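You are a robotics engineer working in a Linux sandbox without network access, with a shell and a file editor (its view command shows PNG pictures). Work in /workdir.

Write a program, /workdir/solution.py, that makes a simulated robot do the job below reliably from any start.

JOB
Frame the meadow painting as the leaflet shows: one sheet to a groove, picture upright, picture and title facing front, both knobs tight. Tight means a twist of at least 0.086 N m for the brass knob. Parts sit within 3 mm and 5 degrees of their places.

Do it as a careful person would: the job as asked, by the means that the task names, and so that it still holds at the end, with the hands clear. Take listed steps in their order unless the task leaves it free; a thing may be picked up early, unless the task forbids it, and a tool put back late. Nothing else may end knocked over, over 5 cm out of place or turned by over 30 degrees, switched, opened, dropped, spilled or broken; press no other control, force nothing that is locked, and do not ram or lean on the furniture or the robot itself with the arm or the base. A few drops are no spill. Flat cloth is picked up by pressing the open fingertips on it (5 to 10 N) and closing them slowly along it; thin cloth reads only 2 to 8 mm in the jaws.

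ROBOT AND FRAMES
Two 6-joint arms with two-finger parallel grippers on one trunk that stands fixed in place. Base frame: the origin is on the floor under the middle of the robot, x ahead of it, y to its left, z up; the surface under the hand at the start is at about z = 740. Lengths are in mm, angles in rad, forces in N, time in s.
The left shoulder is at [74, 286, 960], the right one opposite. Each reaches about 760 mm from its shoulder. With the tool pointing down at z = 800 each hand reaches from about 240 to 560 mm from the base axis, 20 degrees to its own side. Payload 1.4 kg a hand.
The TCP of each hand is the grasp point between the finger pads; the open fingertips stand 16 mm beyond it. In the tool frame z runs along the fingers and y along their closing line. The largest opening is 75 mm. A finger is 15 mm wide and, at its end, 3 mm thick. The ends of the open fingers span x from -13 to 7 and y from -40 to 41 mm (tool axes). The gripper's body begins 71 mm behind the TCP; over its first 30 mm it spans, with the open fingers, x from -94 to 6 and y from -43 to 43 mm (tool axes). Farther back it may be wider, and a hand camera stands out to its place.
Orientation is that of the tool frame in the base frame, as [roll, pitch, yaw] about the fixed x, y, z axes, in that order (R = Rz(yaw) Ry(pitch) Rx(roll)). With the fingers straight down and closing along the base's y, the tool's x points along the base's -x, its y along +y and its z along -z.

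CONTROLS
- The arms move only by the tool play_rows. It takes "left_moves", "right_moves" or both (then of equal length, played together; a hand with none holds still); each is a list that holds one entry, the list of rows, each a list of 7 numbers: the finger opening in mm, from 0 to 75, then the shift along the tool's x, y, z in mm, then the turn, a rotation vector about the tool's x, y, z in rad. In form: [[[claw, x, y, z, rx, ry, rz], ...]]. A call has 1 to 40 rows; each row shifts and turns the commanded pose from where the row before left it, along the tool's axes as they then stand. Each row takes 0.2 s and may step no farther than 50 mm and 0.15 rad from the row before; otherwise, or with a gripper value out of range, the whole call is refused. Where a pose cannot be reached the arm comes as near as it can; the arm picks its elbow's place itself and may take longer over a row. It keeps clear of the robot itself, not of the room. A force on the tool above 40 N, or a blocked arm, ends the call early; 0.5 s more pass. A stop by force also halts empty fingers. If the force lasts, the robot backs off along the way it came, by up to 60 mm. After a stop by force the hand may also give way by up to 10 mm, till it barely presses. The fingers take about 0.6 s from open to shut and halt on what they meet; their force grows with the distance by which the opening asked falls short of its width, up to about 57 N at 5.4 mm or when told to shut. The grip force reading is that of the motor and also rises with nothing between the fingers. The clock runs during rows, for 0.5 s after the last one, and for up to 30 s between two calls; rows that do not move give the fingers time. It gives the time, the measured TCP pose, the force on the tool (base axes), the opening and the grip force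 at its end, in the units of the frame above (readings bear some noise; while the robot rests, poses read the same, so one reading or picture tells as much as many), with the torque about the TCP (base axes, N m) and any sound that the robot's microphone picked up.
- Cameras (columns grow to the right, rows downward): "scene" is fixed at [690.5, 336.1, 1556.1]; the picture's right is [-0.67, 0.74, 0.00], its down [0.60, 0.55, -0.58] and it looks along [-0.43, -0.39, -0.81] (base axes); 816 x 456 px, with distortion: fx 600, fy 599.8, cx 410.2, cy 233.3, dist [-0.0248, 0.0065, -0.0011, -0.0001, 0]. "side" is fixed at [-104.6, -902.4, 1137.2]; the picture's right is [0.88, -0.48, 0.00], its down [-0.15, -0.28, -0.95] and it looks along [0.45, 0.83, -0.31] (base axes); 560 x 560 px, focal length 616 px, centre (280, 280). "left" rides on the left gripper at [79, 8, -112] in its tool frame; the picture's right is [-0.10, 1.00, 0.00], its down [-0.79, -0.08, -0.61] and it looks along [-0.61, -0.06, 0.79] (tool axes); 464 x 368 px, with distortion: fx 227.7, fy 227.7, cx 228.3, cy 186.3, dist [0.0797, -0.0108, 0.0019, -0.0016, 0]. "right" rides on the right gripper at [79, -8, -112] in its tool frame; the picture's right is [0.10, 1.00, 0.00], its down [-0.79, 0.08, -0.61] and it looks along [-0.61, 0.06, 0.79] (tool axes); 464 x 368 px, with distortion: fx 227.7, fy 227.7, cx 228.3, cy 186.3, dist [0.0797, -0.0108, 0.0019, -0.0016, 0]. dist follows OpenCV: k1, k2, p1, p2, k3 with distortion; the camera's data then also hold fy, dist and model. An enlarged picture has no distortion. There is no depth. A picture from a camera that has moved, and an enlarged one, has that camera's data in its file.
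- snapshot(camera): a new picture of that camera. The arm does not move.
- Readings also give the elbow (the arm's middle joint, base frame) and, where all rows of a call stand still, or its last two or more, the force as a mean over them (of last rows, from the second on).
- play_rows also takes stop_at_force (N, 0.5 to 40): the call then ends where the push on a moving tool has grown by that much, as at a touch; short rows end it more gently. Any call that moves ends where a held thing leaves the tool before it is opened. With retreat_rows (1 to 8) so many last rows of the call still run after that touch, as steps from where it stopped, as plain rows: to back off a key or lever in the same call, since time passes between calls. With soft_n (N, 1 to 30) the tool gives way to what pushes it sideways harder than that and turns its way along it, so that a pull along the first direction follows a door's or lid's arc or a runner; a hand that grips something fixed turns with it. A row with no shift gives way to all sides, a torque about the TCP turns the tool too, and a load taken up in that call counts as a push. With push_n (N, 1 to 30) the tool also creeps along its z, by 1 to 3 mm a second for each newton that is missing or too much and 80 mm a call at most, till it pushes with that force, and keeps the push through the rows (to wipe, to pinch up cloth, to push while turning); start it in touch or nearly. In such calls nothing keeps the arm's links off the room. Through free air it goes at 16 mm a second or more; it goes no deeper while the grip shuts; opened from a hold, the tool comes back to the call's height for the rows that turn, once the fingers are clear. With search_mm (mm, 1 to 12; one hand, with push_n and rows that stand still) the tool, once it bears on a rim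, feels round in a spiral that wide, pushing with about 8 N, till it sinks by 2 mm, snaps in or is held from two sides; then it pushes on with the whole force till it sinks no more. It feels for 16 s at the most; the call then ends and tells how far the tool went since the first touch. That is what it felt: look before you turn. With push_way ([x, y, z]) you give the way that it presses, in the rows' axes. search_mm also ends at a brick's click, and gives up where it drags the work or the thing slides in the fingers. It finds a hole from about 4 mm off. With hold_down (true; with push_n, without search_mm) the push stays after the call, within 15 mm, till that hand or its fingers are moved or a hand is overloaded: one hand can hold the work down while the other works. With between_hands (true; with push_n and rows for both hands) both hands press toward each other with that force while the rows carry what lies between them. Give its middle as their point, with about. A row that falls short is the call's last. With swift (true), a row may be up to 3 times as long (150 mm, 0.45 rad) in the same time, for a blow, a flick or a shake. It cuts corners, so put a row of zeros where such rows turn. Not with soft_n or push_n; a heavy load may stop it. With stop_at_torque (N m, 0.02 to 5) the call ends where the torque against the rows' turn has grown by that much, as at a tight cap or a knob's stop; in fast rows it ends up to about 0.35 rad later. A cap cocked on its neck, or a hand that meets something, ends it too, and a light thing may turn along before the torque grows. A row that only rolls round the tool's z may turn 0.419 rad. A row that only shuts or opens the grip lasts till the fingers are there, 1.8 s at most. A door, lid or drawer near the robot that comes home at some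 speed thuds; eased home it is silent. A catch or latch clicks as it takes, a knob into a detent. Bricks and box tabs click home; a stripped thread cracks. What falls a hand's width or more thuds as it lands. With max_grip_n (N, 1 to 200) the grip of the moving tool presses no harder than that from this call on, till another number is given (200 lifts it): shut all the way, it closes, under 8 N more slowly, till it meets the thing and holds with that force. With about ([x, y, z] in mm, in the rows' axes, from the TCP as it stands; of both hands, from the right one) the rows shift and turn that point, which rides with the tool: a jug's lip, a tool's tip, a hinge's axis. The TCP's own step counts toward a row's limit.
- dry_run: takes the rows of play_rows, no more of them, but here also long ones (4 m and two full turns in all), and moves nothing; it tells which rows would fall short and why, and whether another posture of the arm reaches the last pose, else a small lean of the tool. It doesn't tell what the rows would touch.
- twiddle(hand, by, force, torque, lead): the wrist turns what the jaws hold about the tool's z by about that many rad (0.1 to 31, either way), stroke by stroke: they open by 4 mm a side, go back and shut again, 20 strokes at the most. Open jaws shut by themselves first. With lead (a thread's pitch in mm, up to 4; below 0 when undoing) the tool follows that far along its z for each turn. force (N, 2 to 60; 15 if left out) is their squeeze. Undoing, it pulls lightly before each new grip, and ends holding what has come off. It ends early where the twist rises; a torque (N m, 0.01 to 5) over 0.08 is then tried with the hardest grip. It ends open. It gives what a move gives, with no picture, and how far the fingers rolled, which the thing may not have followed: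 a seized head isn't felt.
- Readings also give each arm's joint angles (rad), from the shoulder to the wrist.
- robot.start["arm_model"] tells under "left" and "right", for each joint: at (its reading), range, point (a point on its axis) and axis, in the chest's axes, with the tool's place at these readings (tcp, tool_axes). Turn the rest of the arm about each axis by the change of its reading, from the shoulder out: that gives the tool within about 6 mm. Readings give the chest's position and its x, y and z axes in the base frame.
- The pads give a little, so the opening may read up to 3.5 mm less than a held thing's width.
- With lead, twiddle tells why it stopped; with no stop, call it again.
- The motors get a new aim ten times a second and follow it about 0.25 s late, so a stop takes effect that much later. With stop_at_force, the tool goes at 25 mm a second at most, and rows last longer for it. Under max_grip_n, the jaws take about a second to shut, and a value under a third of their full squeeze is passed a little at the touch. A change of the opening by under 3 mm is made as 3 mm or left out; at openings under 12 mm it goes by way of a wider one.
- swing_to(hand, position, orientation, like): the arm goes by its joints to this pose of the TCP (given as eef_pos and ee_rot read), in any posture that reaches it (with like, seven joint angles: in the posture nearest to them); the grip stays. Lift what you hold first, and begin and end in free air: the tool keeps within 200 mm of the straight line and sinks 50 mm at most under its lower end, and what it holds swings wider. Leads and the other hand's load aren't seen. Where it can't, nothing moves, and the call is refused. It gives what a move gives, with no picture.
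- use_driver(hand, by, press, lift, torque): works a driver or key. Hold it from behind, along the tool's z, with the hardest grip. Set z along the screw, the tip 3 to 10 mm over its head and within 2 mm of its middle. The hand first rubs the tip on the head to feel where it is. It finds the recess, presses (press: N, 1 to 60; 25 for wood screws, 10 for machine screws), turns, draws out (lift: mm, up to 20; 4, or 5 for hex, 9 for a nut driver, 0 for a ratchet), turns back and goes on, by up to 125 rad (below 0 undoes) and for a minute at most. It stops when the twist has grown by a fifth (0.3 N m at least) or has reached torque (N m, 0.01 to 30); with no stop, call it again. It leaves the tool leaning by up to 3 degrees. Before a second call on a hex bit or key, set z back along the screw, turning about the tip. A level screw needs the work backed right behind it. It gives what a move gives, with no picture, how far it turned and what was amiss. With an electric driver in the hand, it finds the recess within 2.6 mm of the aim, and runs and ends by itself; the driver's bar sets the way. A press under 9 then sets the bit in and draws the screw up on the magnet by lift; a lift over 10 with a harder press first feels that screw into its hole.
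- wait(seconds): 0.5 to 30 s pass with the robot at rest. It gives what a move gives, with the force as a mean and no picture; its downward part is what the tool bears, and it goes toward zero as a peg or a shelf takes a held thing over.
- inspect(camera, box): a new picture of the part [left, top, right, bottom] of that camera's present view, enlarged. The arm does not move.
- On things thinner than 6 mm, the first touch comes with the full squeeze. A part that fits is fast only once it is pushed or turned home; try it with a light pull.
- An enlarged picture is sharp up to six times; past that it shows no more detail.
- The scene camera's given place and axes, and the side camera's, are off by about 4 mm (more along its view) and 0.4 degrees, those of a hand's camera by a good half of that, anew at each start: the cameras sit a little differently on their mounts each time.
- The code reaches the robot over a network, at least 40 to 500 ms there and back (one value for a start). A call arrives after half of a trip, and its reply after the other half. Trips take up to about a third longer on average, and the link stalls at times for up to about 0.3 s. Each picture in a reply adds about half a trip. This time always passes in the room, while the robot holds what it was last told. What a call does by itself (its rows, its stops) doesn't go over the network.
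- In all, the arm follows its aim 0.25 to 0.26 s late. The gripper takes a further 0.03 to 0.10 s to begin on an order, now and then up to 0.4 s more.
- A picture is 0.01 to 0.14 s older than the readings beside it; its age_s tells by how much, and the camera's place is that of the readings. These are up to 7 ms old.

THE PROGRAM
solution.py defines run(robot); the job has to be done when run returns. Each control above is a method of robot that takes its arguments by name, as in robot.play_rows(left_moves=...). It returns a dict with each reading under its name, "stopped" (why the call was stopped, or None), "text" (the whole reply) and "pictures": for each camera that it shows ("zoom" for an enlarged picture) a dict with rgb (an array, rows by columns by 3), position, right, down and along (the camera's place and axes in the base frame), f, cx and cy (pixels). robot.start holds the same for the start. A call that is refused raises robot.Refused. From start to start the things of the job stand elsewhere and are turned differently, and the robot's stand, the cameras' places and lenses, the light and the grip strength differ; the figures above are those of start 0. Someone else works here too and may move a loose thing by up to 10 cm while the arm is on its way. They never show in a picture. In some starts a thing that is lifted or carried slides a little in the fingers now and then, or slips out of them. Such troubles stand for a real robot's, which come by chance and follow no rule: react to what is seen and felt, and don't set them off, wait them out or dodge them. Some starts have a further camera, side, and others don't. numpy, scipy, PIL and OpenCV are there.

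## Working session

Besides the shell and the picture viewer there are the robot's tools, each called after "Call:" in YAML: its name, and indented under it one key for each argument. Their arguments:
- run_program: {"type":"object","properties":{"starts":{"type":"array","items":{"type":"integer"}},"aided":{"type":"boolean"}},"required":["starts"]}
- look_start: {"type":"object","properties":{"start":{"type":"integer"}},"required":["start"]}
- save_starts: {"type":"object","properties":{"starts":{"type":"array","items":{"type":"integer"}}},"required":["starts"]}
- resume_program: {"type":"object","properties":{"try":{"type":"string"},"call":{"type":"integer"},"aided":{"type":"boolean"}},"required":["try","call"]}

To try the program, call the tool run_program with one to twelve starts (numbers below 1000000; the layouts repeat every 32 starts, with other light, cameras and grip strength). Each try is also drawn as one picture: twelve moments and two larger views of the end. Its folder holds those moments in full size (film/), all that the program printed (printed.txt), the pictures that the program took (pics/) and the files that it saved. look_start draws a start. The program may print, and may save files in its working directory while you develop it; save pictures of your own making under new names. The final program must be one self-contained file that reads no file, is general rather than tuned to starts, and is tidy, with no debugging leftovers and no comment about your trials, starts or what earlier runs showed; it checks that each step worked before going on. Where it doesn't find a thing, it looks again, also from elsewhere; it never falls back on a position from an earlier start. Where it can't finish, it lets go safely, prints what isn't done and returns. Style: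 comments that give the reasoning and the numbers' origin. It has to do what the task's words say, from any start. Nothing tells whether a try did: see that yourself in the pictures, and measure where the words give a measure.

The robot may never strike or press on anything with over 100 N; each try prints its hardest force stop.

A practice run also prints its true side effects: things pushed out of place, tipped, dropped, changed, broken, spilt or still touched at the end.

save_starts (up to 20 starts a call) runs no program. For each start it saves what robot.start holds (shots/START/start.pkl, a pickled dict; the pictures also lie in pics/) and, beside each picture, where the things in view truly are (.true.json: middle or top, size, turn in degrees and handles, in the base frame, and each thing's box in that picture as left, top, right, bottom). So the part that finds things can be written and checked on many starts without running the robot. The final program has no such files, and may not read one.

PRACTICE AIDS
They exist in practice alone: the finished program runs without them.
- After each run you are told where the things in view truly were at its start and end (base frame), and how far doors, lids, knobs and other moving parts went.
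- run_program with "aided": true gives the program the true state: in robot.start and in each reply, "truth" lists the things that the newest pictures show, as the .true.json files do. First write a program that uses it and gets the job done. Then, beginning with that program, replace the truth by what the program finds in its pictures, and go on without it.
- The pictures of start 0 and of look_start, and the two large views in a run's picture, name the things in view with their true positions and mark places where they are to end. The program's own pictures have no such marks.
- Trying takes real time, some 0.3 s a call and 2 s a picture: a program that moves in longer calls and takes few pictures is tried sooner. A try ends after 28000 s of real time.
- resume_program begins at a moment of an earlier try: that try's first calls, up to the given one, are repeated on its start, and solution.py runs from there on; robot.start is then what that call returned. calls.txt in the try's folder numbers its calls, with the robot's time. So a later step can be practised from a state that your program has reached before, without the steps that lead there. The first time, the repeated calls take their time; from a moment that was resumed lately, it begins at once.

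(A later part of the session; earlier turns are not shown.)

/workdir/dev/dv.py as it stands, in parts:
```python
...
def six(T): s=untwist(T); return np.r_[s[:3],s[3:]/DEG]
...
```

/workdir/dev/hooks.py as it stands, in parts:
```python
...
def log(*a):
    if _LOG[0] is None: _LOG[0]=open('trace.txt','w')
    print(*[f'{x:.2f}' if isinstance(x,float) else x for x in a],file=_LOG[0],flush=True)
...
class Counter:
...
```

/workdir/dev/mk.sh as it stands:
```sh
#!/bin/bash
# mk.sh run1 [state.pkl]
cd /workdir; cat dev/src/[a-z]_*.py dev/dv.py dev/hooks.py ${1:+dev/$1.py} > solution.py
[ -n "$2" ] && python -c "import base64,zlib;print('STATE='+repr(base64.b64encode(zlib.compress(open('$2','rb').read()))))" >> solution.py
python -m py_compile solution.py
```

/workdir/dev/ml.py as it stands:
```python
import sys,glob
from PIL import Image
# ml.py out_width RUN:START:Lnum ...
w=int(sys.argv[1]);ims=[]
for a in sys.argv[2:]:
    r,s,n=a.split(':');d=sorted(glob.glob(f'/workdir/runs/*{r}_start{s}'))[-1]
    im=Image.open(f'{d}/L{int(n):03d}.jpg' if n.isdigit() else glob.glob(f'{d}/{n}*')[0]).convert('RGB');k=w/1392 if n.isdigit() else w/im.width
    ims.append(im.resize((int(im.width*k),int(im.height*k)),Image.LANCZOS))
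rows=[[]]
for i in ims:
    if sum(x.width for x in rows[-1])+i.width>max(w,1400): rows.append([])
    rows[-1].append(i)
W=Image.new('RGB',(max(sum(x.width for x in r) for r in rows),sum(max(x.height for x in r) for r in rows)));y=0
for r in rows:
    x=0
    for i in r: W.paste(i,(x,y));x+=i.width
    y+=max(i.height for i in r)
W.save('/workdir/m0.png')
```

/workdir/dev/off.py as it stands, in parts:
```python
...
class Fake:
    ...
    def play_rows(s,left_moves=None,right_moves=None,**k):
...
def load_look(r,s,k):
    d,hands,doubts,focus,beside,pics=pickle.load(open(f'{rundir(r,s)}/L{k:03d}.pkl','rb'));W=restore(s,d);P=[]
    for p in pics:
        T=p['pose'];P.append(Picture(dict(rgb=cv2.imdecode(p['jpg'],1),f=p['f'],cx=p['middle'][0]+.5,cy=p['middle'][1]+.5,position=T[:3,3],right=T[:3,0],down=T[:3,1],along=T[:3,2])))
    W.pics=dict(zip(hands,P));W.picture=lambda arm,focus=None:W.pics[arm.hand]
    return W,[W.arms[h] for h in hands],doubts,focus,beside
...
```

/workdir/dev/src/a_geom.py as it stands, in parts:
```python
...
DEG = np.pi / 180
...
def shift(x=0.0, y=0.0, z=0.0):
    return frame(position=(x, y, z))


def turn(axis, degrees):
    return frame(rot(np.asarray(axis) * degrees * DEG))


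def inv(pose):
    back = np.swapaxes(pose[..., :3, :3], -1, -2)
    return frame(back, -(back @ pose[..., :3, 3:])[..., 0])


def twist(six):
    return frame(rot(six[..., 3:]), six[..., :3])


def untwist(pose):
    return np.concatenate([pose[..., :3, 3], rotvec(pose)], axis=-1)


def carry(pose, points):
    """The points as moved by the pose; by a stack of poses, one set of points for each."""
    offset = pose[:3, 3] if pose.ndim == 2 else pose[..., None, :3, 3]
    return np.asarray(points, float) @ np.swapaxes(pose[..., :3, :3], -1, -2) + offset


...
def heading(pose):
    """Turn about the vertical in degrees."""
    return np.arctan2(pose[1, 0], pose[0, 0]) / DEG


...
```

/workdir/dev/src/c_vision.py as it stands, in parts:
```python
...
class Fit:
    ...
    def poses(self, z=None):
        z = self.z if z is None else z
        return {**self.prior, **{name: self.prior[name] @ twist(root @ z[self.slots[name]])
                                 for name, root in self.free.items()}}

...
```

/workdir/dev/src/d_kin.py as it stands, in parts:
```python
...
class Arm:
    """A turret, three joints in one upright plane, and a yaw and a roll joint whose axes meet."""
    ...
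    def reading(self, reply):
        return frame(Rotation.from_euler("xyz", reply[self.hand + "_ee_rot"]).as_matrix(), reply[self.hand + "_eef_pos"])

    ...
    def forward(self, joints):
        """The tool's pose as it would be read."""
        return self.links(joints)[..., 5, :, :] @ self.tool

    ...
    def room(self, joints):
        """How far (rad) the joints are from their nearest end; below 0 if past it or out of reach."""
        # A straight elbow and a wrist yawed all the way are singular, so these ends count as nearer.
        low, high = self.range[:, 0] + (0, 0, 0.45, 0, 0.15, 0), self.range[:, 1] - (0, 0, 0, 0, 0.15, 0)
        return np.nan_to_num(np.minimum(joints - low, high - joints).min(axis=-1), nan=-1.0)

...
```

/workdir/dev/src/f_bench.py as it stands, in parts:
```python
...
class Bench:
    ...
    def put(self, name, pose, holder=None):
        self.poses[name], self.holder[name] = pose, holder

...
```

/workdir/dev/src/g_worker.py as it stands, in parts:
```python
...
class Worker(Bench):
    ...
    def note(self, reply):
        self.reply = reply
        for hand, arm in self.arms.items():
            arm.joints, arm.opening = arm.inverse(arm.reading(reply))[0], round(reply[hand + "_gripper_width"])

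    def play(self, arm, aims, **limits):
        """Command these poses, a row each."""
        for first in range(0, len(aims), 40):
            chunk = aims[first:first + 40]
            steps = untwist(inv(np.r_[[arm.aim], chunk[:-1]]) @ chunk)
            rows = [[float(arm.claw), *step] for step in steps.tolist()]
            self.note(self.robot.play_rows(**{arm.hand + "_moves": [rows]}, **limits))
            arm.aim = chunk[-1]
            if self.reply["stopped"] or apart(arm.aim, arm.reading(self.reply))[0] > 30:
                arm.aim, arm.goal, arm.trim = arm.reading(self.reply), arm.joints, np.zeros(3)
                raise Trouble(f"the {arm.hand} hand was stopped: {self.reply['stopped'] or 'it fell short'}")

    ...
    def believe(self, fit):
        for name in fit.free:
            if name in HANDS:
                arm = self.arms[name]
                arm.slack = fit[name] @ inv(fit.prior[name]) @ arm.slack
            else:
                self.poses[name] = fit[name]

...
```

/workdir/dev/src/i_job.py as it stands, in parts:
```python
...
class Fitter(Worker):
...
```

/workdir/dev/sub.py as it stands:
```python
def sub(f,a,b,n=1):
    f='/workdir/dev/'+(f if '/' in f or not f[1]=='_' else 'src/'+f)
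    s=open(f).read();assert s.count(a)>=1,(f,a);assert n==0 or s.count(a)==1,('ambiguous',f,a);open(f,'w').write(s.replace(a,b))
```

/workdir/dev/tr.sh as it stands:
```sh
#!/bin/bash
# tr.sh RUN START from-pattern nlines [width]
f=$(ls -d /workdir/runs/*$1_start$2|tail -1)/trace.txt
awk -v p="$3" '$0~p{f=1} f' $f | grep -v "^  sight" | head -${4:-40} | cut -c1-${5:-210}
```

```bash
cd /workdir && dev/tr.sh 017 1 . 60 230; python dev/ml.py 700 017:1:1 017:1:3 017:1:5 017:1:6 017:1:7; ls runs/017_start1
```

```text
  settle 0.60 [ 0.4 -0.2 -0.1] trim [3.9 0.4 1. ] c428
  L001 r foot:0/0.00 u1:1/0.33 u2:2/0.50 k1:45/0.74 top:111/0.96 u1[-0.2 0 0 0 -0.3 0] u2[-0.1 0 0 0 -0.1 0] k1[0.8 -0.1 0 0.2 0.1 0] R[-0.2 0.1 -0.2 0.1 0.2 0]
  settle 1.20 [ 0.4 -0.6  1.1] trim [ 3.2 -0.6 -0.4] c437
K 0 12 110 13.30 [-0.01, 0.07, 0.0, -0.01] z 3.96 foot [465.4 -33.4  -6.6] lag [0.7 0.6 2.  0.1 0.2 0.5] c437
  L002 r foot:0/0.00 u1:4/1.00 u2:3/0.75 k1:47/0.78 top:111/0.96 u1[0 0 0 0 0 0] u2[0 0 0 0 0 0] k1[-0.1 0 0.1 0 -0.1 0] R[-0.1 0 0.2 0 0 0]
  settle 1.20 [ 0.1 -0.7 -1.1] trim [ 3.2 -0.6 -0.4] c444
K 1 12 110 13.40 [0.01, 0.06, 0.07, -0.02] z 4.03 foot [465.3 -33.6  -6.6] lag [ 0.1 -1.2 -0.3 -0.4 -0.2  0.3] c444
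  L003 r foot:0/0.00 u1:2/1.00 u2:3/0.75 k1:46/0.77 top:110/0.97 u1[0 0 0 0 0 0] u2[0 0 0 0 0 0] k1[0 0 -0.2 0 -0.1 0] R[-0.1 0 -0.1 0 0 0]
  settle 1.20 [0.5 0.2 0.8] trim [ 2.8 -1.7 -3.6] c453
K 2 12 110 13.30 [0.0, 0.07, 0.06, 0.01] z 3.80 foot [465.3 -33.7  -6.5] lag [ 0.2  1.5  0.9 -0.2 -0.   0.2] c453
  L004 r foot:0/0.00 u1:2/1.00 k1:47/0.77 top:105/0.97 u1[0 0 0 0 0 0] k1[0 0 -0.3 0 0 0] R[0.2 0.1 0 0 0 -0.1]
  settle 1.20 [-0.1 -0.4  0.3] trim [ 2.8 -1.7 -3.6] c460
K 3 12 110 14.30 [0.0, 0.02, 0.1, 0.02] z 3.53 foot [465.6 -33.5  -7. ] lag [-0.3 -1.  -1.5 -0.6 -0.1  0.2] c460
  L005 r foot:0/0.00 u1:2/1.00 u2:2/0.50 k1:47/0.77 top:110/0.98 u1[0 0 0 0 0 0] u2[0.1 0 0 0 0.1 0] k1[0.5 0 -0.1 -0.1 0 0] R[0.1 0 0.2 0.1 0 0]
  settle 1.20 [-0.3 -1.1  0.5] trim [ 2.8 -1.7 -3.6] c467
K 4 12 110 14.10 [0.02, 0.06, 0.06, 0.06] z 3.40 foot [465.4 -33.7  -7.1] lag [-0.8 -0.4 -1.  -0.5 -0.2  0.4] c467
  L006 r foot:0/0.00 u1:2/1.00 u2:3/0.75 k1:48/0.77 top:102/0.97 u1[0 0 0 0 0 0] u2[0 0 0 0 0 0] k1[0.3 0 -0.1 0 -0.2 0] R[-0.1 0 -0.1 0 -0.1 0]
  settle 1.20 [-0.5 -0.2  1.6] trim [ 1.  -4.3 -4.5] c476
K 5 12 110 13.20 [0.01, 0.04, 0.03, 0.04] z 3.30 foot [465.1 -33.7  -7.1] lag [-2.   0.3 -0.7 -0.3 -0.3  0.1] c476
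  L007 r foot:0/0.00 u1:2/1.00 u2:2/0.50 k1:45/0.74 top:108/0.98 u1[0 0 0 0 0 0.1] u2[0.1 0 0 0 0.1 0] k1[-0.8 -0.2 -0.8 0.2 -0.5 0] R[0 0.1 -0.1 0 0 0]
  settle 1.20 [-0.6 -0.7  0.8] trim [-3.3 -6.9 -5.4] c485
K 6 12 110 9.80 [-0.01, 0.04, 0.06, 0.0] z 2.52 foot [466.1 -33.   -7.1] lag [-0.3 -0.5 -1.3 -0.9 -0.4  0.2] c485
  L008 r foot:0/0.00 u1:2/1.00 u2:2/0.50 k1:48/0.79 top:109/1.00 u1[0 0 0 0 0 0] u2[0 0 0 0 0.1 0] k1[0.5 0 0.2 0 0 0] R[-0.2 0 -0.3 0 -0.1 0]
L001.jpg
L001.pkl
L002.jpg
L002.pkl
L003.jpg
L003.pkl
L004.jpg
L004.pkl
L005.jpg
L005.pkl
L006.jpg
L006.pkl
L007.jpg
L007.pkl
L008.jpg
L008.pkl
calls.txt
film
film.png
jd.pkl
pics
printed.txt
solution.py
trace.txt
```

```bash
cd /workdir && python - <<'E'
exec(open('/workdir/dev/off.py').read())
J=pickle.load(open('runs/017_start1/jd.pkl','rb'));a=Arm(pickle.load(open('shots/1/start.pkl','rb')),'right')
for i,(h,q,r,f,t) in enumerate(J):
    A,B=a.forward(q),a.forward(r);print(i,'%4.0f'%heading(A),(B[:3,3]-A[:3,3]).round(1),((r-q)/DEG).round(1),f,'room %.2f'%a.room(q))
E
tail -22 runs/017_start1/calls.txt | cut -c1-200
```

```text
0  -85 [-4.3 -0.1  1.1] [ 0.2 -1.   1.3 -0.2  0.1 -0.1] [0.9, 0.9, 0.3] room 0.19
1  -85 [-3.8  0.1  0. ] [ 0.2 -0.8  1.2 -0.2  0.1 -0.1] [7.9, 2.8, 3.3] room 0.19
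2  -85 [-3.8  0.2 -1.3] [ 0.2 -0.6  1.2 -0.2  0.  -0.1] [2.0, 0.3, 0.1] room 0.19
3  -85 [-3.7 -0.5 -1.1] [ 0.1 -0.5  1.1 -0.1  0.1 -0.1] [1.2, 1.4, -0.6] room 0.19
4  -85 [-4.2 -0.1 -0.9] [ 0.2 -0.8  1.6 -0.4  0.1 -0.1] [2.1, 0.5, 0.7] room 0.19
5  -85 [-4.7 -0.1  3.2] [ 0.2 -1.1  1.1  0.1  0.  -0.2] [2.4, 1.8, 3.4] room 0.23
6  -85 [-4.7 -0.2  3.1] [ 0.2 -1.1  1.1  0.1 -0.  -0.2] [1.6, -1.5, 3.0] room 0.23
7 -154 [-2.6 -0.3  1.4] [-0.  -0.6  0.6  0.  -0.4 -0.3] [0.3, -0.3, 1.7] room 0.74
8  151 [-3.9 -1.3  0.9] [ 0.1 -1.4  2.  -1.  -0.  -0.4] [-2.4, -3.2, -1.4] room 0.37
9  151 [-3.7 -2.   1.2] [ 0.  -1.4  1.9 -0.8 -0.  -0.3] [-0.4, -0.3, -0.3] room 0.37
10 -100 [-4.   1.   0.9] [ 0.4 -0.6  0.7  0.2  0.2  0. ] [-8.7, -0.9, -2.8] room 0.42
11 -100 [-3.  1.  1.] [ 0.3 -0.4  0.4  0.1  0.3  0.3] [1.7, 1.0, 0.4] room 0.43
12 -100 [-3.6  1.2 -0.8] [ 0.4 -0.4  0.7 -0.1  0.3  0.4] [7.2, 3.3, 3.1] room 0.44
13 -100 [-3.2  1.3  0.3] [ 0.3 -0.7  1.  -0.4  0.2  0.2] [1.0, 0.4, 0.4] room 0.44
14 -155 [-3.4  0.3 -0.2] [ 0.1 -0.5  0.6  0.1 -0.3 -0.2] [-4.6, -1.3, 0.2] room 0.75
15  151 [-4.1  1.3  0.2] [ 0.3 -0.5  0.7  0.1 -0.3  0.1] [-3.0, -2.6, -0.1] room 0.38
16  151 [-3.6  0.1  0.2] [ 0.1 -0.5  0.6  0.2 -0.4 -0. ] [-0.4, 0.7, 0.5] room 0.38
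17 -100 [-3.3  1.   1.9] [ 0.4 -0.6  0.4  0.2  0.3  0.2] [4.8, 1.8, 1.2] room 0.44
18 -100 [-3.3  1.2  1.5] [ 0.4 -0.7  0.6 -0.1  0.4  0.5] [0.1, 0.8, 0.9] room 0.43
19 -100 [-2.9  0.8  1.8] [ 0.2 -0.6  0.5  0.   0.   0.2] [2.7, 0.2, 1.5] room 0.43
20 -155 [-2.9  0.9  1.5] [ 0.1 -0.4  0.2  0.3 -0.4 -0.2] [-4.9, -2.3, -0.6] room 0.75
21  151 [-2.2 -0.6  1.3] [-0.  -0.5  0.4  0.1 -0.3 -0.1] [-6.6, -4.8, -0.5] room 0.39
22  151 [-3.4  0.2  1.7] [ 0.1 -0.5  0.3  0.4 -0.3 -0.1] [-1.7, -1.8, -0.8] room 0.39
23 -100 [-3.9  1.3  2.5] [ 0.5 -0.5  0.2  0.5  0.4  0.2] [-2.7, -0.2, -0.9] room 0.43
24 -100 [-3.1  1.4  2.6] [ 0.4 -0.4 -0.   0.5  0.4  0.2] [-5.7, -1.6, -2.2] room 0.43
25 -100 [-2.7  1.9  4.2] [ 0.5 -0.4 -0.4  0.8  0.5  0.3] [-0.6, 0.4, 0.7] room 0.44
26 -100 [-3.3  1.5  2.8] [ 0.4 -0.3 -0.2  0.8  0.4  0.3] [0.9, 1.1, 0.7] room 0.45
27 -100 [-3.3  1.3  2.4] [ 0.4 -0.4  0.   0.6  0.3  0.1] [1.0, 0.5, 0.5] room 0.45
28 -155 [-3.3  2.2  1.9] [ 0.2 -0.2 -0.2  0.7 -0.6 -0.4] [-4.2, -3.6, 0.0] room 0.76
29  151 [-3.3  2.5  2.2] [ 0.3 -0.1 -0.5  0.9 -0.5  0.2] [2.3, 0.2, -0.1] room 0.40
30  151 [-3.2  1.5  2. ] [ 0.3 -0.3 -0.   0.6 -0.2  0.2] [-1.1, -0.8, -1.2] room 0.40
31 -100 [-3.3  1.9  3. ] [ 0.4 -0.2 -0.4  0.8  0.2  0.6] [-2.1, -1.3, -1.3] room 0.45
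32 -100 [-2.8  2.   3.2] [ 0.4 -0.2 -0.4  0.8  0.1  0.2] [-0.6, -0.8, 0.6] room 0.45
33 -100 [-2.8  1.6  2.7] [ 0.4 -0.2 -0.5  0.9  0.3  0.2] [-1.1, 0.6, -0.2] room 0.45
34 -155 [-2.1  1.1  2.8] [ 0.1 -0.1 -0.6  1.  -0.4  0. ] [-1.0, 0.3, 0.1] room 0.76
35  150 [-2.6  2.4  2.6] [ 0.2  0.  -0.8  1.  -0.5 -0. ] [-5.5, -4.3, -0.1] room 0.39
36  150 [-2.6  1.1  2.9] [ 0.2  0.  -0.8  1.2 -0.2  0.3] [-2.0, -1.6, -0.4] room 0.39
37 -100 [-3.1  2.9  2.8] [ 0.5 -0.  -0.6  0.9  0.2  0.7] [-6.2, -1.2, -3.4] room 0.45
38 -100 [-2.9  2.4  2.9] [ 0.5 -0.  -0.7  1.   0.2  0.5] [-2.2, 0.4, -0.8] room 0.45
39 -100 [-2.6  2.8  3.3] [ 0.5 -0.1 -0.7  0.9  0.2  0.4] [0.2, -0.1, -0.1] room 0.45
40 -155 [-0.7  2.2  3.4] [ 0.2  0.3 -1.2  1.2 -0.3  0.1] [6.6, 2.8, 2.8] room 0.76
41  150 [-1.6  2.7  2.7] [ 0.3  0.5 -1.4  1.4 -0.2  0.3] [-3.2, -2.0, 0.2] room 0.39
42  150 [-1.9  2.2  3.1] [ 0.2  0.5 -1.5  1.6 -0.3  0.3] [-1.0, -0.9, -1.3] room 0.39
43 -100 [-1.9  2.7  4. ] [ 0.5  0.1 -1.1  1.1  0.3  0.6] [4.6, 1.5, 1.3] room 0.45
44 -100 [-2.7  2.3  3.5] [ 0.5 -0.1 -0.7  0.9  0.2  0.6] [-1.5, 0.1, 0.4] room 0.45
45 -100 [-1.9  3.6  4.2] [ 0.6  0.1 -1.2  1.1  0.3  0.7] [5.4, 2.2, 2.0] room 0.45
46 -100 [-1.8  3.3  2.3] [ 0.6  0.5 -1.4  1.3  0.3  0.6] [1.5, 0.6, 0.4] room 0.46
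47 -100 [-0.5  2.8  2.5] [ 0.4  0.6 -1.5  1.3  0.3  0.2] [0.2, -0.6, 0.5] room 0.46
48 -155 [-0.7  3.6  2.9] [ 0.4  0.7 -1.8  1.7 -0.1  0.1] [2.1, 1.7, 0.6] room 0.76
49  150 [-2.2  3.7  2.6] [ 0.2  0.8 -2.   2.  -0.8  0.2] [-4.5, -3.2, 0.4] room 0.40
50  150 [-1.6  2.5  2.9] [ 0.3  0.4 -1.4  1.4 -0.1  0.2] [1.9, 0.4, 0.8] room 0.40
51 -100 [-2.5  3.7  4.4] [ 0.6  0.3 -1.5  1.5  0.2  0.9] [-3.6, 0.1, -1.1] room 0.46
52 -101 [-1.3  2.5  4.9] [ 0.4  0.3 -1.6  1.5  0.1  0.6] [1.0, 1.2, 0.7] room 0.44
53 -101 [0.  3.9 3.3] [ 0.5  0.9 -2.2  1.6  0.1  0.7] [2.3, 1.6, 2.1] room 0.46
54 -101 [-0.1  4.   2.7] [ 0.5  1.  -2.2  1.6  0.   0.7] [2.3, 0.9, 0.6] room 0.46
55 -101 [-1.4  3.3  3.2] [ 0.5  0.6 -1.8  1.6  0.3  0.5] [-0.3, 0.0, 0.6] room 0.46
56 -155 [-1.2  4.2  3.1] [ 0.5  0.6 -1.7  1.6 -0.1  0.5] [1.2, -0.4, 0.4] room 0.76
57  150 [-1.3  4.6  2.9] [ 0.3  0.7 -1.9  1.6 -0.8  0.6] [2.0, 1.3, -0.1] room 0.40
58  150 [-2.5  3.9  3. ] [ 0.4  0.6 -1.8  1.9 -0.5  0.4] [-0.4, -0.5, -0.4] room 0.40
59 -101 [-2.7  4.1  5.5] [ 0.8  0.1 -1.5  1.5  0.6  0.9] [-3.4, -1.1, -2.1] room 0.46
471 1041.4 s play_rows
472 1049.4 s play_rows
473 1049.8 s inspect
474 1051.2 s play_rows
475 1052.2 s play_rows
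476 1053.2 s play_rows
477 1056.1 s play_rows
478 1059.3 s play_rows
479 1062.6 s play_rows
480 1064.4 s play_rows
481 1072.0 s play_rows
482 1072.3 s inspect
483 1073.7 s play_rows
484 1074.9 s play_rows
485 1076.2 s play_rows
486 1078.8 s play_rows
487 1082.0 s play_rows
488 1085.3 s play_rows
489 1087.0 s play_rows
490 1094.3 s play_rows
491 1094.6 s inspect
492 1096.7 s play_rows
```

```bash
cd /workdir && cat > dev/run3.py <<'E'
def run(robot):
    W=Fitter(Counter(robot));arm=W.arms['right'];h='right'
    def rd(): return arm.reading(W.reply)
    def rows(r): W.note(robot.play_rows(right_moves=[[[75.,*x] for x in r]]))
    def wig(): rows([[0,0,-8,0,0,0]]*2+[[0,0,8,0,0,0]]*2)
    rows([[0,0,20,0,0,0]]*2);wig();A=rd()
    for r in ([.04,0,0,0,0,0],[-.04,0,0,0,0,0],[0,.14,0,0,0,0],[0,-.14,0,0,0,0],[0,0,0,0,0,.0004],[0,0,0,0,0,-.0004]):
        for _ in range(5): rows([r]*40)
        wig();log('tiny',r,six(inv(A)@rd()));A=rd()
    arm.aim=rd();arm.goal=arm.joints
    c=arm.aim@shift(-5,0,8)@turn(Y,20);hold=inv(c)@arm.aim
    for mode in('arc','line','still'):
        for k in range(12):
            if mode=='arc': P=[c@turn(Z,a)@hold for a in list(range(5,61,5))+list(range(55,-1,-5))]
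            if mode=='line': P=[shift(a,a/2,0)@c@hold for a in list(range(5,61,5))+list(range(55,-1,-5))]
            if mode=='still': P=[c@hold]*4
            for i in range(0,len(P),4): W.play(arm,np.array(P[i:i+4]))
            if k%4==3: wig();log(mode,k,six(inv(A)@rd()))
        A=rd()
E
dev/mk.sh run3
```

```text
(no output)
```

Call:
run_program:
  starts: [1]
  aided: true

```text
start 1: the program ran to its end; ended at 544 s after 203 calls; force stops 0; side effects: none; picture: runs/018_start1/film.png
truly, at the start (base frame, mm): frame foot middle [458.0, -36.0, 751.0], turned -96.0 degrees; frame upright middle [498.0, -205.0, 845.0], turned -90.0 degrees; frame upright middle [498.0, -275.0, 845.0], turned -90.0 degrees; bottom rail middle [282.0, -385.0, 755.0], turned 98.0 degrees; top rail middle [378.0, -338.0, 771.0], turned -90.0 degrees; title block middle [287.0, -208.0, 752.0], turned -102.0 degrees; clear pane middle [381.0, 292.0, 823.0], turned -83.0 degrees; window mount middle [395.0, 152.0, 823.0], turned -83.0 degrees; meadow painting middle [482.0, 305.0, 823.0], turned -83.0 degrees; backing board middle [500.0, 166.0, 823.0], turned -83.0 degrees; brass knob middle [374.0, -188.0, 772.0], turned -90.0 degrees; brass knob middle [374.0, -233.0, 772.0], turned -90.0 degrees; sheet rack middle [438.0, 228.0, 755.0], turned -83.0 degrees; frame parts board middle [436.0, -293.0, 750.0], turned -90.0 degrees; frame leaflet middle [691.0, -11.0, 873.0], turned -90.0 degrees
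truly, at the end (base frame, mm): frame foot middle [458.0, -36.0, 751.0], turned -96.0 degrees; frame upright middle [498.0, -205.0, 845.0], turned -90.0 degrees; frame upright middle [498.0, -275.0, 845.0], turned -90.0 degrees; bottom rail middle [282.0, -385.0, 755.0], turned 98.0 degrees; top rail middle [378.0, -338.0, 771.0], turned -90.0 degrees; title block middle [287.0, -208.0, 752.0], turned -102.0 degrees; clear pane middle [381.0, 292.0, 823.0], turned -83.0 degrees; window mount middle [395.0, 152.0, 823.0], turned -83.0 degrees; meadow painting middle [482.0, 305.0, 823.0], turned -83.0 degrees; backing board middle [500.0, 166.0, 823.0], turned -83.0 degrees; brass knob middle [374.0, -188.0, 772.0], turned -90.0 degrees; brass knob middle [374.0, -233.0, 772.0], turned -90.0 degrees; sheet rack middle [438.0, 228.0, 755.0], turned -83.0 degrees; frame parts board middle [436.0, -293.0, 750.0], turned -90.0 degrees; frame leaflet middle [691.0, -11.0, 873.0], turned -90.0 degrees
```

```bash
cd /workdir && dev/tr.sh 018 1 . 60 230
```

```text
tiny [0.04, 0, 0, 0, 0, 0] [ 0.1   0.09 -0.5   0.   -0.06  0.  ]
tiny [-0.04, 0, 0, 0, 0, 0] [-0.2  -0.6  -0.19  0.11 -0.11  0.05]
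tiny [0, 0.14, 0, 0, 0, 0] [-0.09 20.61  0.54 -0.11  0.11 -0.  ]
tiny [0, -0.14, 0, 0, 0, 0] [ -0.41 -19.21  -0.9    0.06  -0.12  -0.11]
tiny [0, 0, 0, 0, 0, 0.0004] [ 0.2  -0.71 -0.69  0.12 -0.06  3.97]
tiny [0, 0, 0, 0, 0, -0.0004] [ 0.52  0.19  1.8  -0.17  0.36 -3.79]
arc 3 [ 2.51  0.77 -2.4   0.29 -0.06  0.  ]
arc 7 [ 2.52  2.06 -3.71  0.29 -0.46 -0.11]
arc 11 [ 5.32  3.15 -3.91  0.52 -0.4  -0.18]
line 3 [ 0.6   0.23  1.39 -0.46  0.52 -0.01]
line 7 [-0.1  -1.19  0.32 -0.29  0.4   0.12]
line 11 [-0.1  -0.78  1.02 -0.34  0.29  0.12]
still 3 [-0.3   1.1  -0.12  0.    0.11 -0.13]
still 7 [ 0.    0.8  -0.31  0.    0.11 -0.06]
still 11 [ 0.6   1.18 -1.21 -0.06  0.23 -0.13]
```

```bash
cd /workdir && cat > /tmp/e.py <<'E'
exec(open('/workdir/dev/sub.py').read())
sub('g_worker.py','''            chunk = aims[first:first + 40]
            steps = untwist(inv(np.r_[[arm.aim], chunk[:-1]]) @ chunk)
            rows = [[float(arm.claw), *step] for step in steps.tolist()]
            self.note(self.robot.play_rows(**{arm.hand + "_moves": [rows]}, **limits))
            arm.aim = chunk[-1]
''','''            rows = []
            for aim in aims[first:first + 40]:
                # The robot rounds each shift to 0.1 mm. Counting on from the rounded row keeps that from adding up.
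                step = untwist(inv(arm.aim) @ aim)
                rows.append([float(arm.claw), *step[:3].round(1).tolist(), *step[3:].round(4).tolist()])
                arm.aim = arm.aim @ twist(np.array(rows[-1][1:]))
            self.note(self.robot.play_rows(**{arm.hand + "_moves": [rows]}, **limits))
''')
E
python /tmp/e.py; dev/mk.sh run2 runs/015_start1/state_423.pkl
```

```text
(no output)
```

Call:
resume_program:
  try: "015_start1"
  call: 423
  aided: true

```text
start 1: the program crashed; ended at 1096 s after 70 calls; force stops 0; side effects: frame knob0 is still touched; picture: runs/019_start1/film.png
truly, at the start (base frame, mm): frame foot middle [458.0, -36.0, 751.0], turned -96.0 degrees; frame upright middle [498.0, -205.0, 845.0], turned -90.0 degrees; frame upright middle [498.0, -275.0, 845.0], turned -90.0 degrees; bottom rail middle [282.0, -385.0, 755.0], turned 98.0 degrees; top rail middle [378.0, -338.0, 771.0], turned -90.0 degrees; title block middle [287.0, -208.0, 752.0], turned -102.0 degrees; clear pane middle [381.0, 292.0, 823.0], turned -83.0 degrees; window mount middle [395.0, 152.0, 823.0], turned -83.0 degrees; meadow painting middle [482.0, 305.0, 823.0], turned -83.0 degrees; backing board middle [500.0, 166.0, 823.0], turned -83.0 degrees; brass knob middle [374.0, -188.0, 772.0], turned -90.0 degrees; brass knob middle [374.0, -233.0, 772.0], turned -90.0 degrees; sheet rack middle [438.0, 228.0, 755.0], turned -83.0 degrees; frame parts board middle [436.0, -293.0, 750.0], turned -90.0 degrees; frame leaflet middle [691.0, -11.0, 873.0], turned -90.0 degrees
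truly, at the end (base frame, mm): frame foot middle [458.0, -36.0, 751.0], turned -96.0 degrees; frame upright middle [466.0, -99.0, 847.0], turned -98.0 degrees; frame upright middle [479.0, 23.0, 846.0], turned 84.0 degrees; bottom rail middle [472.0, -38.0, 767.0], turned -96.0 degrees; top rail middle [472.0, -38.0, 929.0], turned 83.0 degrees; title block middle [287.0, -208.0, 752.0], turned -102.0 degrees; clear pane middle [463.0, -36.0, 850.0], turned -96.0 degrees; window mount middle [469.0, -37.0, 850.0], turned -96.0 degrees; meadow painting middle [475.0, -38.0, 850.0], turned -96.0 degrees; backing board middle [482.0, -38.0, 850.0], turned -96.0 degrees; brass knob middle [465.0, -102.0, 953.0], turned 103.0 degrees; brass knob middle [374.0, -233.0, 772.0], turned -90.0 degrees; frame leaflet middle [691.0, -11.0, 873.0], turned -90.0 degrees; frame parts board middle [436.0, -293.0, 750.0], turned -90.0 degrees; sheet rack middle [437.0, 228.0, 755.0], turned -83.0 degrees
Traceback (most recent call last):
  File "solution.py", line 1798, in run
    W.settle(arm,at(a0),1.2)
    ~~~~~~~~^^^^^^^^^^^^^^^^
  File "solution.py", line 1723, in new
    try: r=old(self,*a,**k)
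           ~~~^^^^^^^^^^^^^
  File "solution.py", line 1204, in settle
    raise Trouble(f"something is in the way of the {arm.hand} hand")
<run_path>.Trouble: something is in the way of the right hand
```

```bash
cd /workdir && grep -v "^  L\|settle" runs/019_start1/trace.txt | cut -c1-170; grep settle runs/019_start1/trace.txt | tail -3
```

```text
K 0 12 110 13.30 [-0.01, 0.01, 0.03, 0.02] z 3.88 foot [465.4 -33.2  -6.5] lag [-0.1  0.6  2.6 -0.   0.   0.4] c438
K 1 12 110 14.50 [-0.01, 0.11, 0.06, 0.06] z 3.88 foot [465.3 -33.5  -6.6] lag [ 0.7  0.5 -1.3 -0.1  0.1  0.5] c445
K 2 12 110 13.50 [-0.03, 0.02, 0.07, 0.03] z 3.55 foot [464.8 -33.   -6.8] lag [ 0.4  0.5 -1.2 -0.1  0.3  0.5] c453
K 3 12 110 13.70 [0.0, 0.06, 0.05, 0.0] z 3.62 foot [465.  -33.5  -6.9] lag [ 0.6  1.4 -0.4  0.3  0.3  0.5] c460
K 4 12 110 14.20 [0.0, 0.03, 0.08, 0.03] z 2.79 foot [466.1 -32.6  -7.2] lag [ 0.6  1.1 -0.8  0.2  0.2  0.2] c467
K 5 12 110 13.50 [-0.01, 0.05, 0.03, 0.03] z 2.95 foot [465.8 -32.7  -7.4] lag [ 0.5  1.2 -0.4  0.1  0.1  0.5] c476
K 6 12 110 13.90 [-0.01, 0.03, 0.05, 0.04] z 2.87 foot [465.6 -32.9  -7.2] lag [ 1.1  0.1 -0.6  0.4  0.4  0.5] c486
  settle 1.20 [-0.6 -0.2 -1.6] trim [ 4.4  0.  -1.6] c467
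  settle 1.20 [-0.7 -0.3  0.4] trim [ 2.8 -1.4 -2.4] c476
  settle 1.20 [0.2 0.2 0.6] trim [-1.4 -3.8 -2.1] c486
```

```bash
cd /workdir && python - <<'E'
exec(open('/workdir/dev/off.py').read())
J=pickle.load(open('runs/019_start1/jd.pkl','rb'));a=Arm(pickle.load(open('shots/1/start.pkl','rb')),'right')
for i,(h,q,r,f,t) in enumerate(J):
    if i<33: continue
    A,B=a.forward(q),a.forward(r);print(i,'%4.0f'%heading(A),A[:3,3].round(1),(B[:3,3]-A[:3,3]).round(1),((r-q)/DEG).round(1),f,'room %.2f'%a.room(q))
E
grep "^  L" runs/019_start1/trace.txt | tail -4|cut -c1-220;python dev/ml.py 930 019:1:1 019:1:5 019:1:6 019:1:7 019:1:8; ls runs/019_start1/film
```

```text
33 -100 [ 471.6 -106.9  956.2] [-4.6  0.4  1.1] [ 0.3 -1.3  1.8 -0.8  0.2  0.2] [-1.4, -0.2, -0.4] room 0.43
34 -155 [ 467.1 -104.9  955.5] [-3.6 -1.4  1.2] [-0.1 -1.1  1.3 -0.4 -0.5 -0.4] [2.3, 0.9, 2.9] room 0.74
35  150 [ 465.3 -100.3  955.5] [-4.2 -1.3  0.6] [ 0.2 -1.5  2.3 -1.1  0.1 -0.1] [-7.4, -5.1, 0.2] room 0.38
36  150 [ 465.3 -100.3  955.5] [-4.2 -0.5  1.1] [ 0.2 -1.5  2.2 -1.1  0.  -0.2] [-1.9, -0.4, -0.5] room 0.38
37 -100 [ 471.5 -106.9  956.2] [-4.8 -0.1  2. ] [ 0.3 -1.8  2.4 -1.2  0.4  0.1] [-3.6, -1.1, -0.4] room 0.43
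38 -101 [ 472.9 -105.7  956. ] [-4.2 -0.3  2.9] [ 0.2 -1.7  2.1 -1.1  0.1 -0.1] [5.9, 2.6, 1.4] room 0.44
39 -101 [ 472.9 -105.7  956. ] [-5.2  0.4  1.2] [ 0.3 -1.3  1.7 -0.5 -0.1 -0. ] [-2.8, 0.3, 0.0] room 0.44
40 -155 [ 468.3 -103.8  955.3] [-4.   0.5  1.6] [ 0.3 -1.2  1.5 -0.7 -0.1 -0.3] [6.8, 2.2, 2.8] room 0.74
41  150 [466.7 -99.1 955.4] [-4.3 -1.6  0.8] [ 0.1 -1.6  2.3 -1.1 -0.1 -0.5] [-2.5, -1.5, 0.2] room 0.37
42  150 [466.7 -99.1 955.4] [-3.8 -0.7  1.1] [ 0.2 -1.1  1.5 -0.5  0.   0. ] [-1.4, -1.4, 0.4] room 0.37
43 -101 [ 472.9 -105.7  956. ] [-4.3  0.1  1.1] [ 0.4 -1.5  2.1 -1.1  0.5  0.4] [-3.4, -0.3, -1.2] room 0.44
44 -101 [ 473.2 -105.2  956.3] [-4.5 -0.2  1.5] [ 0.3 -1.6  2.1 -1.   0.4  0.1] [-1.9, -0.6, -1.1] room 0.43
45 -101 [ 472.3 -105.8  955.9] [-3.7  0.5  1.9] [ 0.4 -1.3  1.6 -0.8  0.4  0.2] [-1.3, -0.8, -0.1] room 0.44
46 -101 [ 471.6 -106.5  955.6] [-3.4  0.4  1.2] [ 0.4 -1.1  1.5 -0.7  0.5  0.2] [0.5, 0.9, 0.3] room 0.44
47 -101 [ 471.6 -106.5  955.6] [-4.2  0.1  1.2] [ 0.3 -1.1  1.4 -0.4  0.1 -0.1] [-0.1, -0.7, 0.7] room 0.44
48 -156 [ 467.1 -104.7  954.9] [-4.2 -0.6  1.4] [ 0.  -1.4  1.7 -0.8 -0.4 -0.1] [2.8, 2.0, 0.4] room 0.74
49  150 [ 465.5 -100.   955.1] [-5.  -0.5  0.8] [ 0.3 -1.9  2.9 -1.6  0.1 -0.2] [-7.8, -4.7, -1.0] room 0.37
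50  150 [ 465.5 -100.   955.1] [-5.1 -1.   1.2] [ 0.2 -2.   2.9 -1.5 -0.  -0. ] [-0.6, -0.8, -1.5] room 0.37
51 -101 [ 471.6 -106.5  955.5] [-4.7  0.5  1.7] [ 0.5 -1.5  2.  -1.   0.6  0.1] [-8.7, -2.0, -2.8] room 0.44
52 -101 [ 474.2 -104.5  956.6] [-5.1  0.4  1.2] [ 0.4 -1.8  2.5 -1.3  0.3  0.1] [-1.1, -0.6, 1.2] room 0.42
53 -101 [ 473.1 -106.2  956. ] [-3.2  0.6  0.2] [ 0.3 -1.4  2.3 -1.5  0.4  0.2] [2.7, 1.6, 2.5] room 0.43
54 -101 [ 471.3 -106.9  956.6] [-1.9  0.3  0. ] [ 0.2 -1.2  1.8 -1.4  0.3  0.1] [3.3, 1.0, 0.1] room 0.43
55 -101 [ 470.  -106.9  956.8] [-2.7  0.1 -0.4] [ 0.2 -1.1  1.8 -1.1  0.2  0.1] [3.3, 0.8, 0.5] room 0.43
56 -101 [ 470.  -106.9  956.8] [-3.4  0.2 -0.4] [ 0.3 -1.   1.7 -0.9  0.3 -0. ] [-0.4, 0.1, -0.1] room 0.43
57 -155 [ 465.6 -105.2  956.3] [-4.7  0.7 -0.5] [ 0.4 -1.2  1.9 -1.   0.  -0. ] [3.0, 1.0, 1.0] room 0.74
58  150 [ 463.9 -100.8  956.6] [-4.7  0.  -1.2] [ 0.2 -1.6  2.7 -1.6 -0.4 -0.1] [-7.6, -4.1, 0.0] room 0.37
59  150 [ 463.9 -100.8  956.6] [-4.8  1.2  0.6] [ 0.3 -1.4  2.1 -1.  -0.4  0.2] [-1.0, -0.2, -0.7] room 0.37
  L005 r foot:0/0.00 u1:2/1.00 u2:2/0.50 k1:44/0.72 top:102/0.98 u1[0.1 0 0 0 0.1 0] u2[-0.1 0 0 0 -0.1 0] k1[-0.8 -0.1 -0.8 0.2 -0.2 0] R[0.2 0.1 0.2 0 0 0]
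  L006 r foot:0/0.00 u1:1/0.50 u2:2/0.50 k1:49/0.79 top:92/0.97 u1[0 0 0 0 0 0] u2[0 0 0 0 0 0] k1[0.3 0 0.2 0 0.2 0] R[-0.2 -0.1 -0.1 0.1 0 -0.1]
  L007 r foot:0/0.00 u1:1/1.00 u2:1/0.25 k1:42/0.69 top:95/0.99 u1[0 0 0 0 0 0] u2[0 0 0 0 0 0] k1[0.2 0 -0.1 0 0.1 0] R[-0.2 -0.1 -0.1 0.1 0 0]
  L008 r foot:0/0.00 u1:1/0.33 u2:2/0.50 k1:43/0.69 top:106/0.98 u1[0 0 0 0 0 0] u2[0 0 0 0 0 0] k1[0.1 0 -0.6 0 0.1 0] R[0.1 0 -0.4 0 -0.1 -0.1]
00_915s.png
01_915s.png
02_966s.png
03_966s.png
04_966s.png
05_1019s.png
06_1019s.png
07_1072s.png
08_1072s.png
09_1072s.png
10_1096s.png
11_1096s.png
```

View /workdir/m0.png

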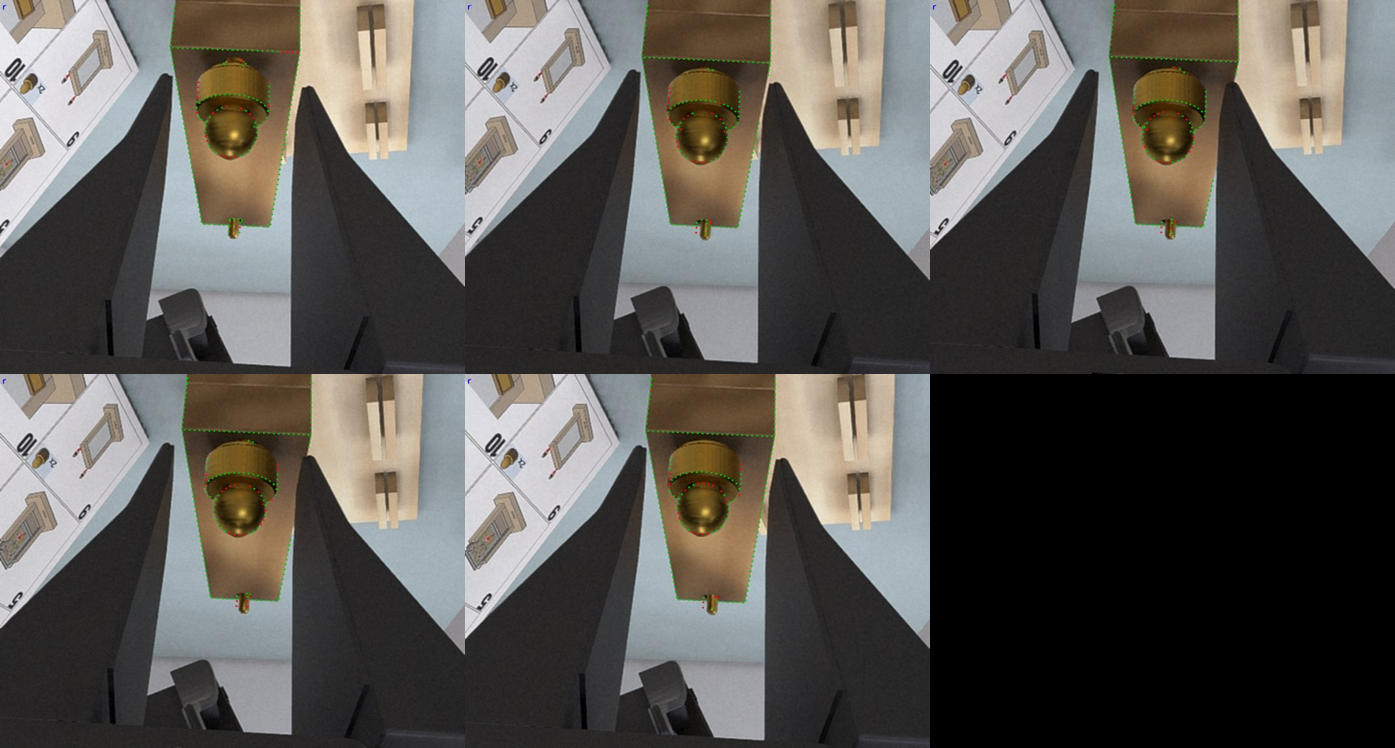

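```bash
cd /workdir && python - <<'E'
exec(open('/workdir/dev/off.py').read())
for k in (1,4,6,8):
    W=load_look('019',1,k)[0];S=W.arms['right'].slack[:3,:3];print(k,np.abs(S@S.T-np.eye(3)).max())
E
cat > /tmp/e.py <<'E'
exec(open('/workdir/dev/sub.py').read())
sub('g_worker.py',"arm.slack = fit[name] @ inv(fit.prior[name]) @ arm.slack","arm.slack = rigid(fit[name] @ inv(fit.prior[name]) @ arm.slack)")
sub('f_bench.py',"self.poses[name], self.holder[name] = pose, holder","self.poses[name], self.holder[name] = rigid(pose), holder")
sub('a_geom.py','''def carry(pose, points):''','''def rigid(pose):
    """The pose without the rounding errors that products with inverses would blow up."""
    return twist(untwist(pose))


def carry(pose, points):''')
E
python /tmp/e.py; dev/mk.sh run2 runs/015_start1/state_423.pkl
```

```text
1 4.151942061714209e-06
4 0.0001162603595941114
6 0.001048120468394309
8 0.009475728637724279
```

Call:
resume_program:
  try: "015_start1"
  call: 423
  aided: true

```text
start 1: the program crashed; ended at 1406 s after 217 calls; force stops 0; side effects: frame head is still touched; frame knob0 is still touched; picture: runs/020_start1/film.png
truly, at the start (base frame, mm): frame foot middle [458.0, -36.0, 751.0], turned -96.0 degrees; frame upright middle [498.0, -205.0, 845.0], turned -90.0 degrees; frame upright middle [498.0, -275.0, 845.0], turned -90.0 degrees; bottom rail middle [282.0, -385.0, 755.0], turned 98.0 degrees; top rail middle [378.0, -338.0, 771.0], turned -90.0 degrees; title block middle [287.0, -208.0, 752.0], turned -102.0 degrees; clear pane middle [381.0, 292.0, 823.0], turned -83.0 degrees; window mount middle [395.0, 152.0, 823.0], turned -83.0 degrees; meadow painting middle [482.0, 305.0, 823.0], turned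 -83.0 degrees; backing board middle [500.0, 166.0, 823.0], turned -83.0 degrees; brass knob middle [374.0, -188.0, 772.0], turned -90.0 degrees; brass knob middle [374.0, -233.0, 772.0], turned -90.0 degrees; sheet rack middle [438.0, 228.0, 755.0], turned -83.0 degrees; frame parts board middle [436.0, -293.0, 750.0], turned -90.0 degrees; frame leaflet middle [691.0, -11.0, 873.0], turned -90.0 degrees
truly, at the end (base frame, mm): frame foot middle [458.0, -37.0, 751.0], turned -96.0 degrees; frame upright middle [466.0, -99.0, 847.0], turned -97.0 degrees; frame upright middle [479.0, 23.0, 846.0], turned 83.0 degrees; bottom rail middle [472.0, -38.0, 767.0], turned -96.0 degrees; top rail middle [473.0, -37.0, 929.0], turned 84.0 degrees; title block middle [287.0, -208.0, 752.0], turned -102.0 degrees; clear pane middle [463.0, -36.0, 850.0], turned -96.0 degrees; window mount middle [469.0, -37.0, 850.0], turned -96.0 degrees; meadow painting middle [476.0, -37.0, 850.0], turned -96.0 degrees; backing board middle [482.0, -38.0, 850.0], turned -96.0 degrees; brass knob middle [465.0, -101.0, 950.0], turned -18.0 degrees; brass knob middle [374.0, -233.0, 772.0], turned -90.0 degrees; frame leaflet middle [691.0, -11.0, 873.0], turned -90.0 degrees; frame parts board middle [436.0, -293.0, 750.0], turned -90.0 degrees; sheet rack middle [437.0, 228.0, 755.0], turned -83.0 degrees
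Traceback (most recent call last):
  File "solution.py", line 1795, in run
    W.glide(arm,at(a0+a-L/4),at(a0+a-L/8),at(a0+a));out.append(W.reply[h+'_ft_torque'][2])
    ~~~~~~~^^^^^^^^^^^^^^^^^^^^^^^^^^^^^^^^^^^^^^^^
  File "solution.py", line 1195, in glide
    self.follow(arm, postures, 1.5 * stride, **limits)
    ~~~~~~~~~~~^^^^^^^^^^^^^^^^^^^^^^^^^^^^^^^^^^^^^^^
  File "solution.py", line 1182, in follow
    self.play(arm, arm.forward(np.array(way[1:])), **limits)
    ~~~~~~~~~^^^^^^^^^^^^^^^^^^^^^^^^^^^^^^^^^^^^^^^^^^^^^^^
  File "solution.py", line 1728, in new
    try: r=old(self,*a,**k)
           ~~~^^^^^^^^^^^^^
  File "solution.py", line 1171, in play
    raise Trouble(f"the {arm.hand} hand was stopped: {self.reply['stopped'] or 'it fell short'}")
<run_path>.Trouble: the right hand was stopped: stopped in row 4 (right hand): the held thing left the tool; the commanded pose is now the measured one
```

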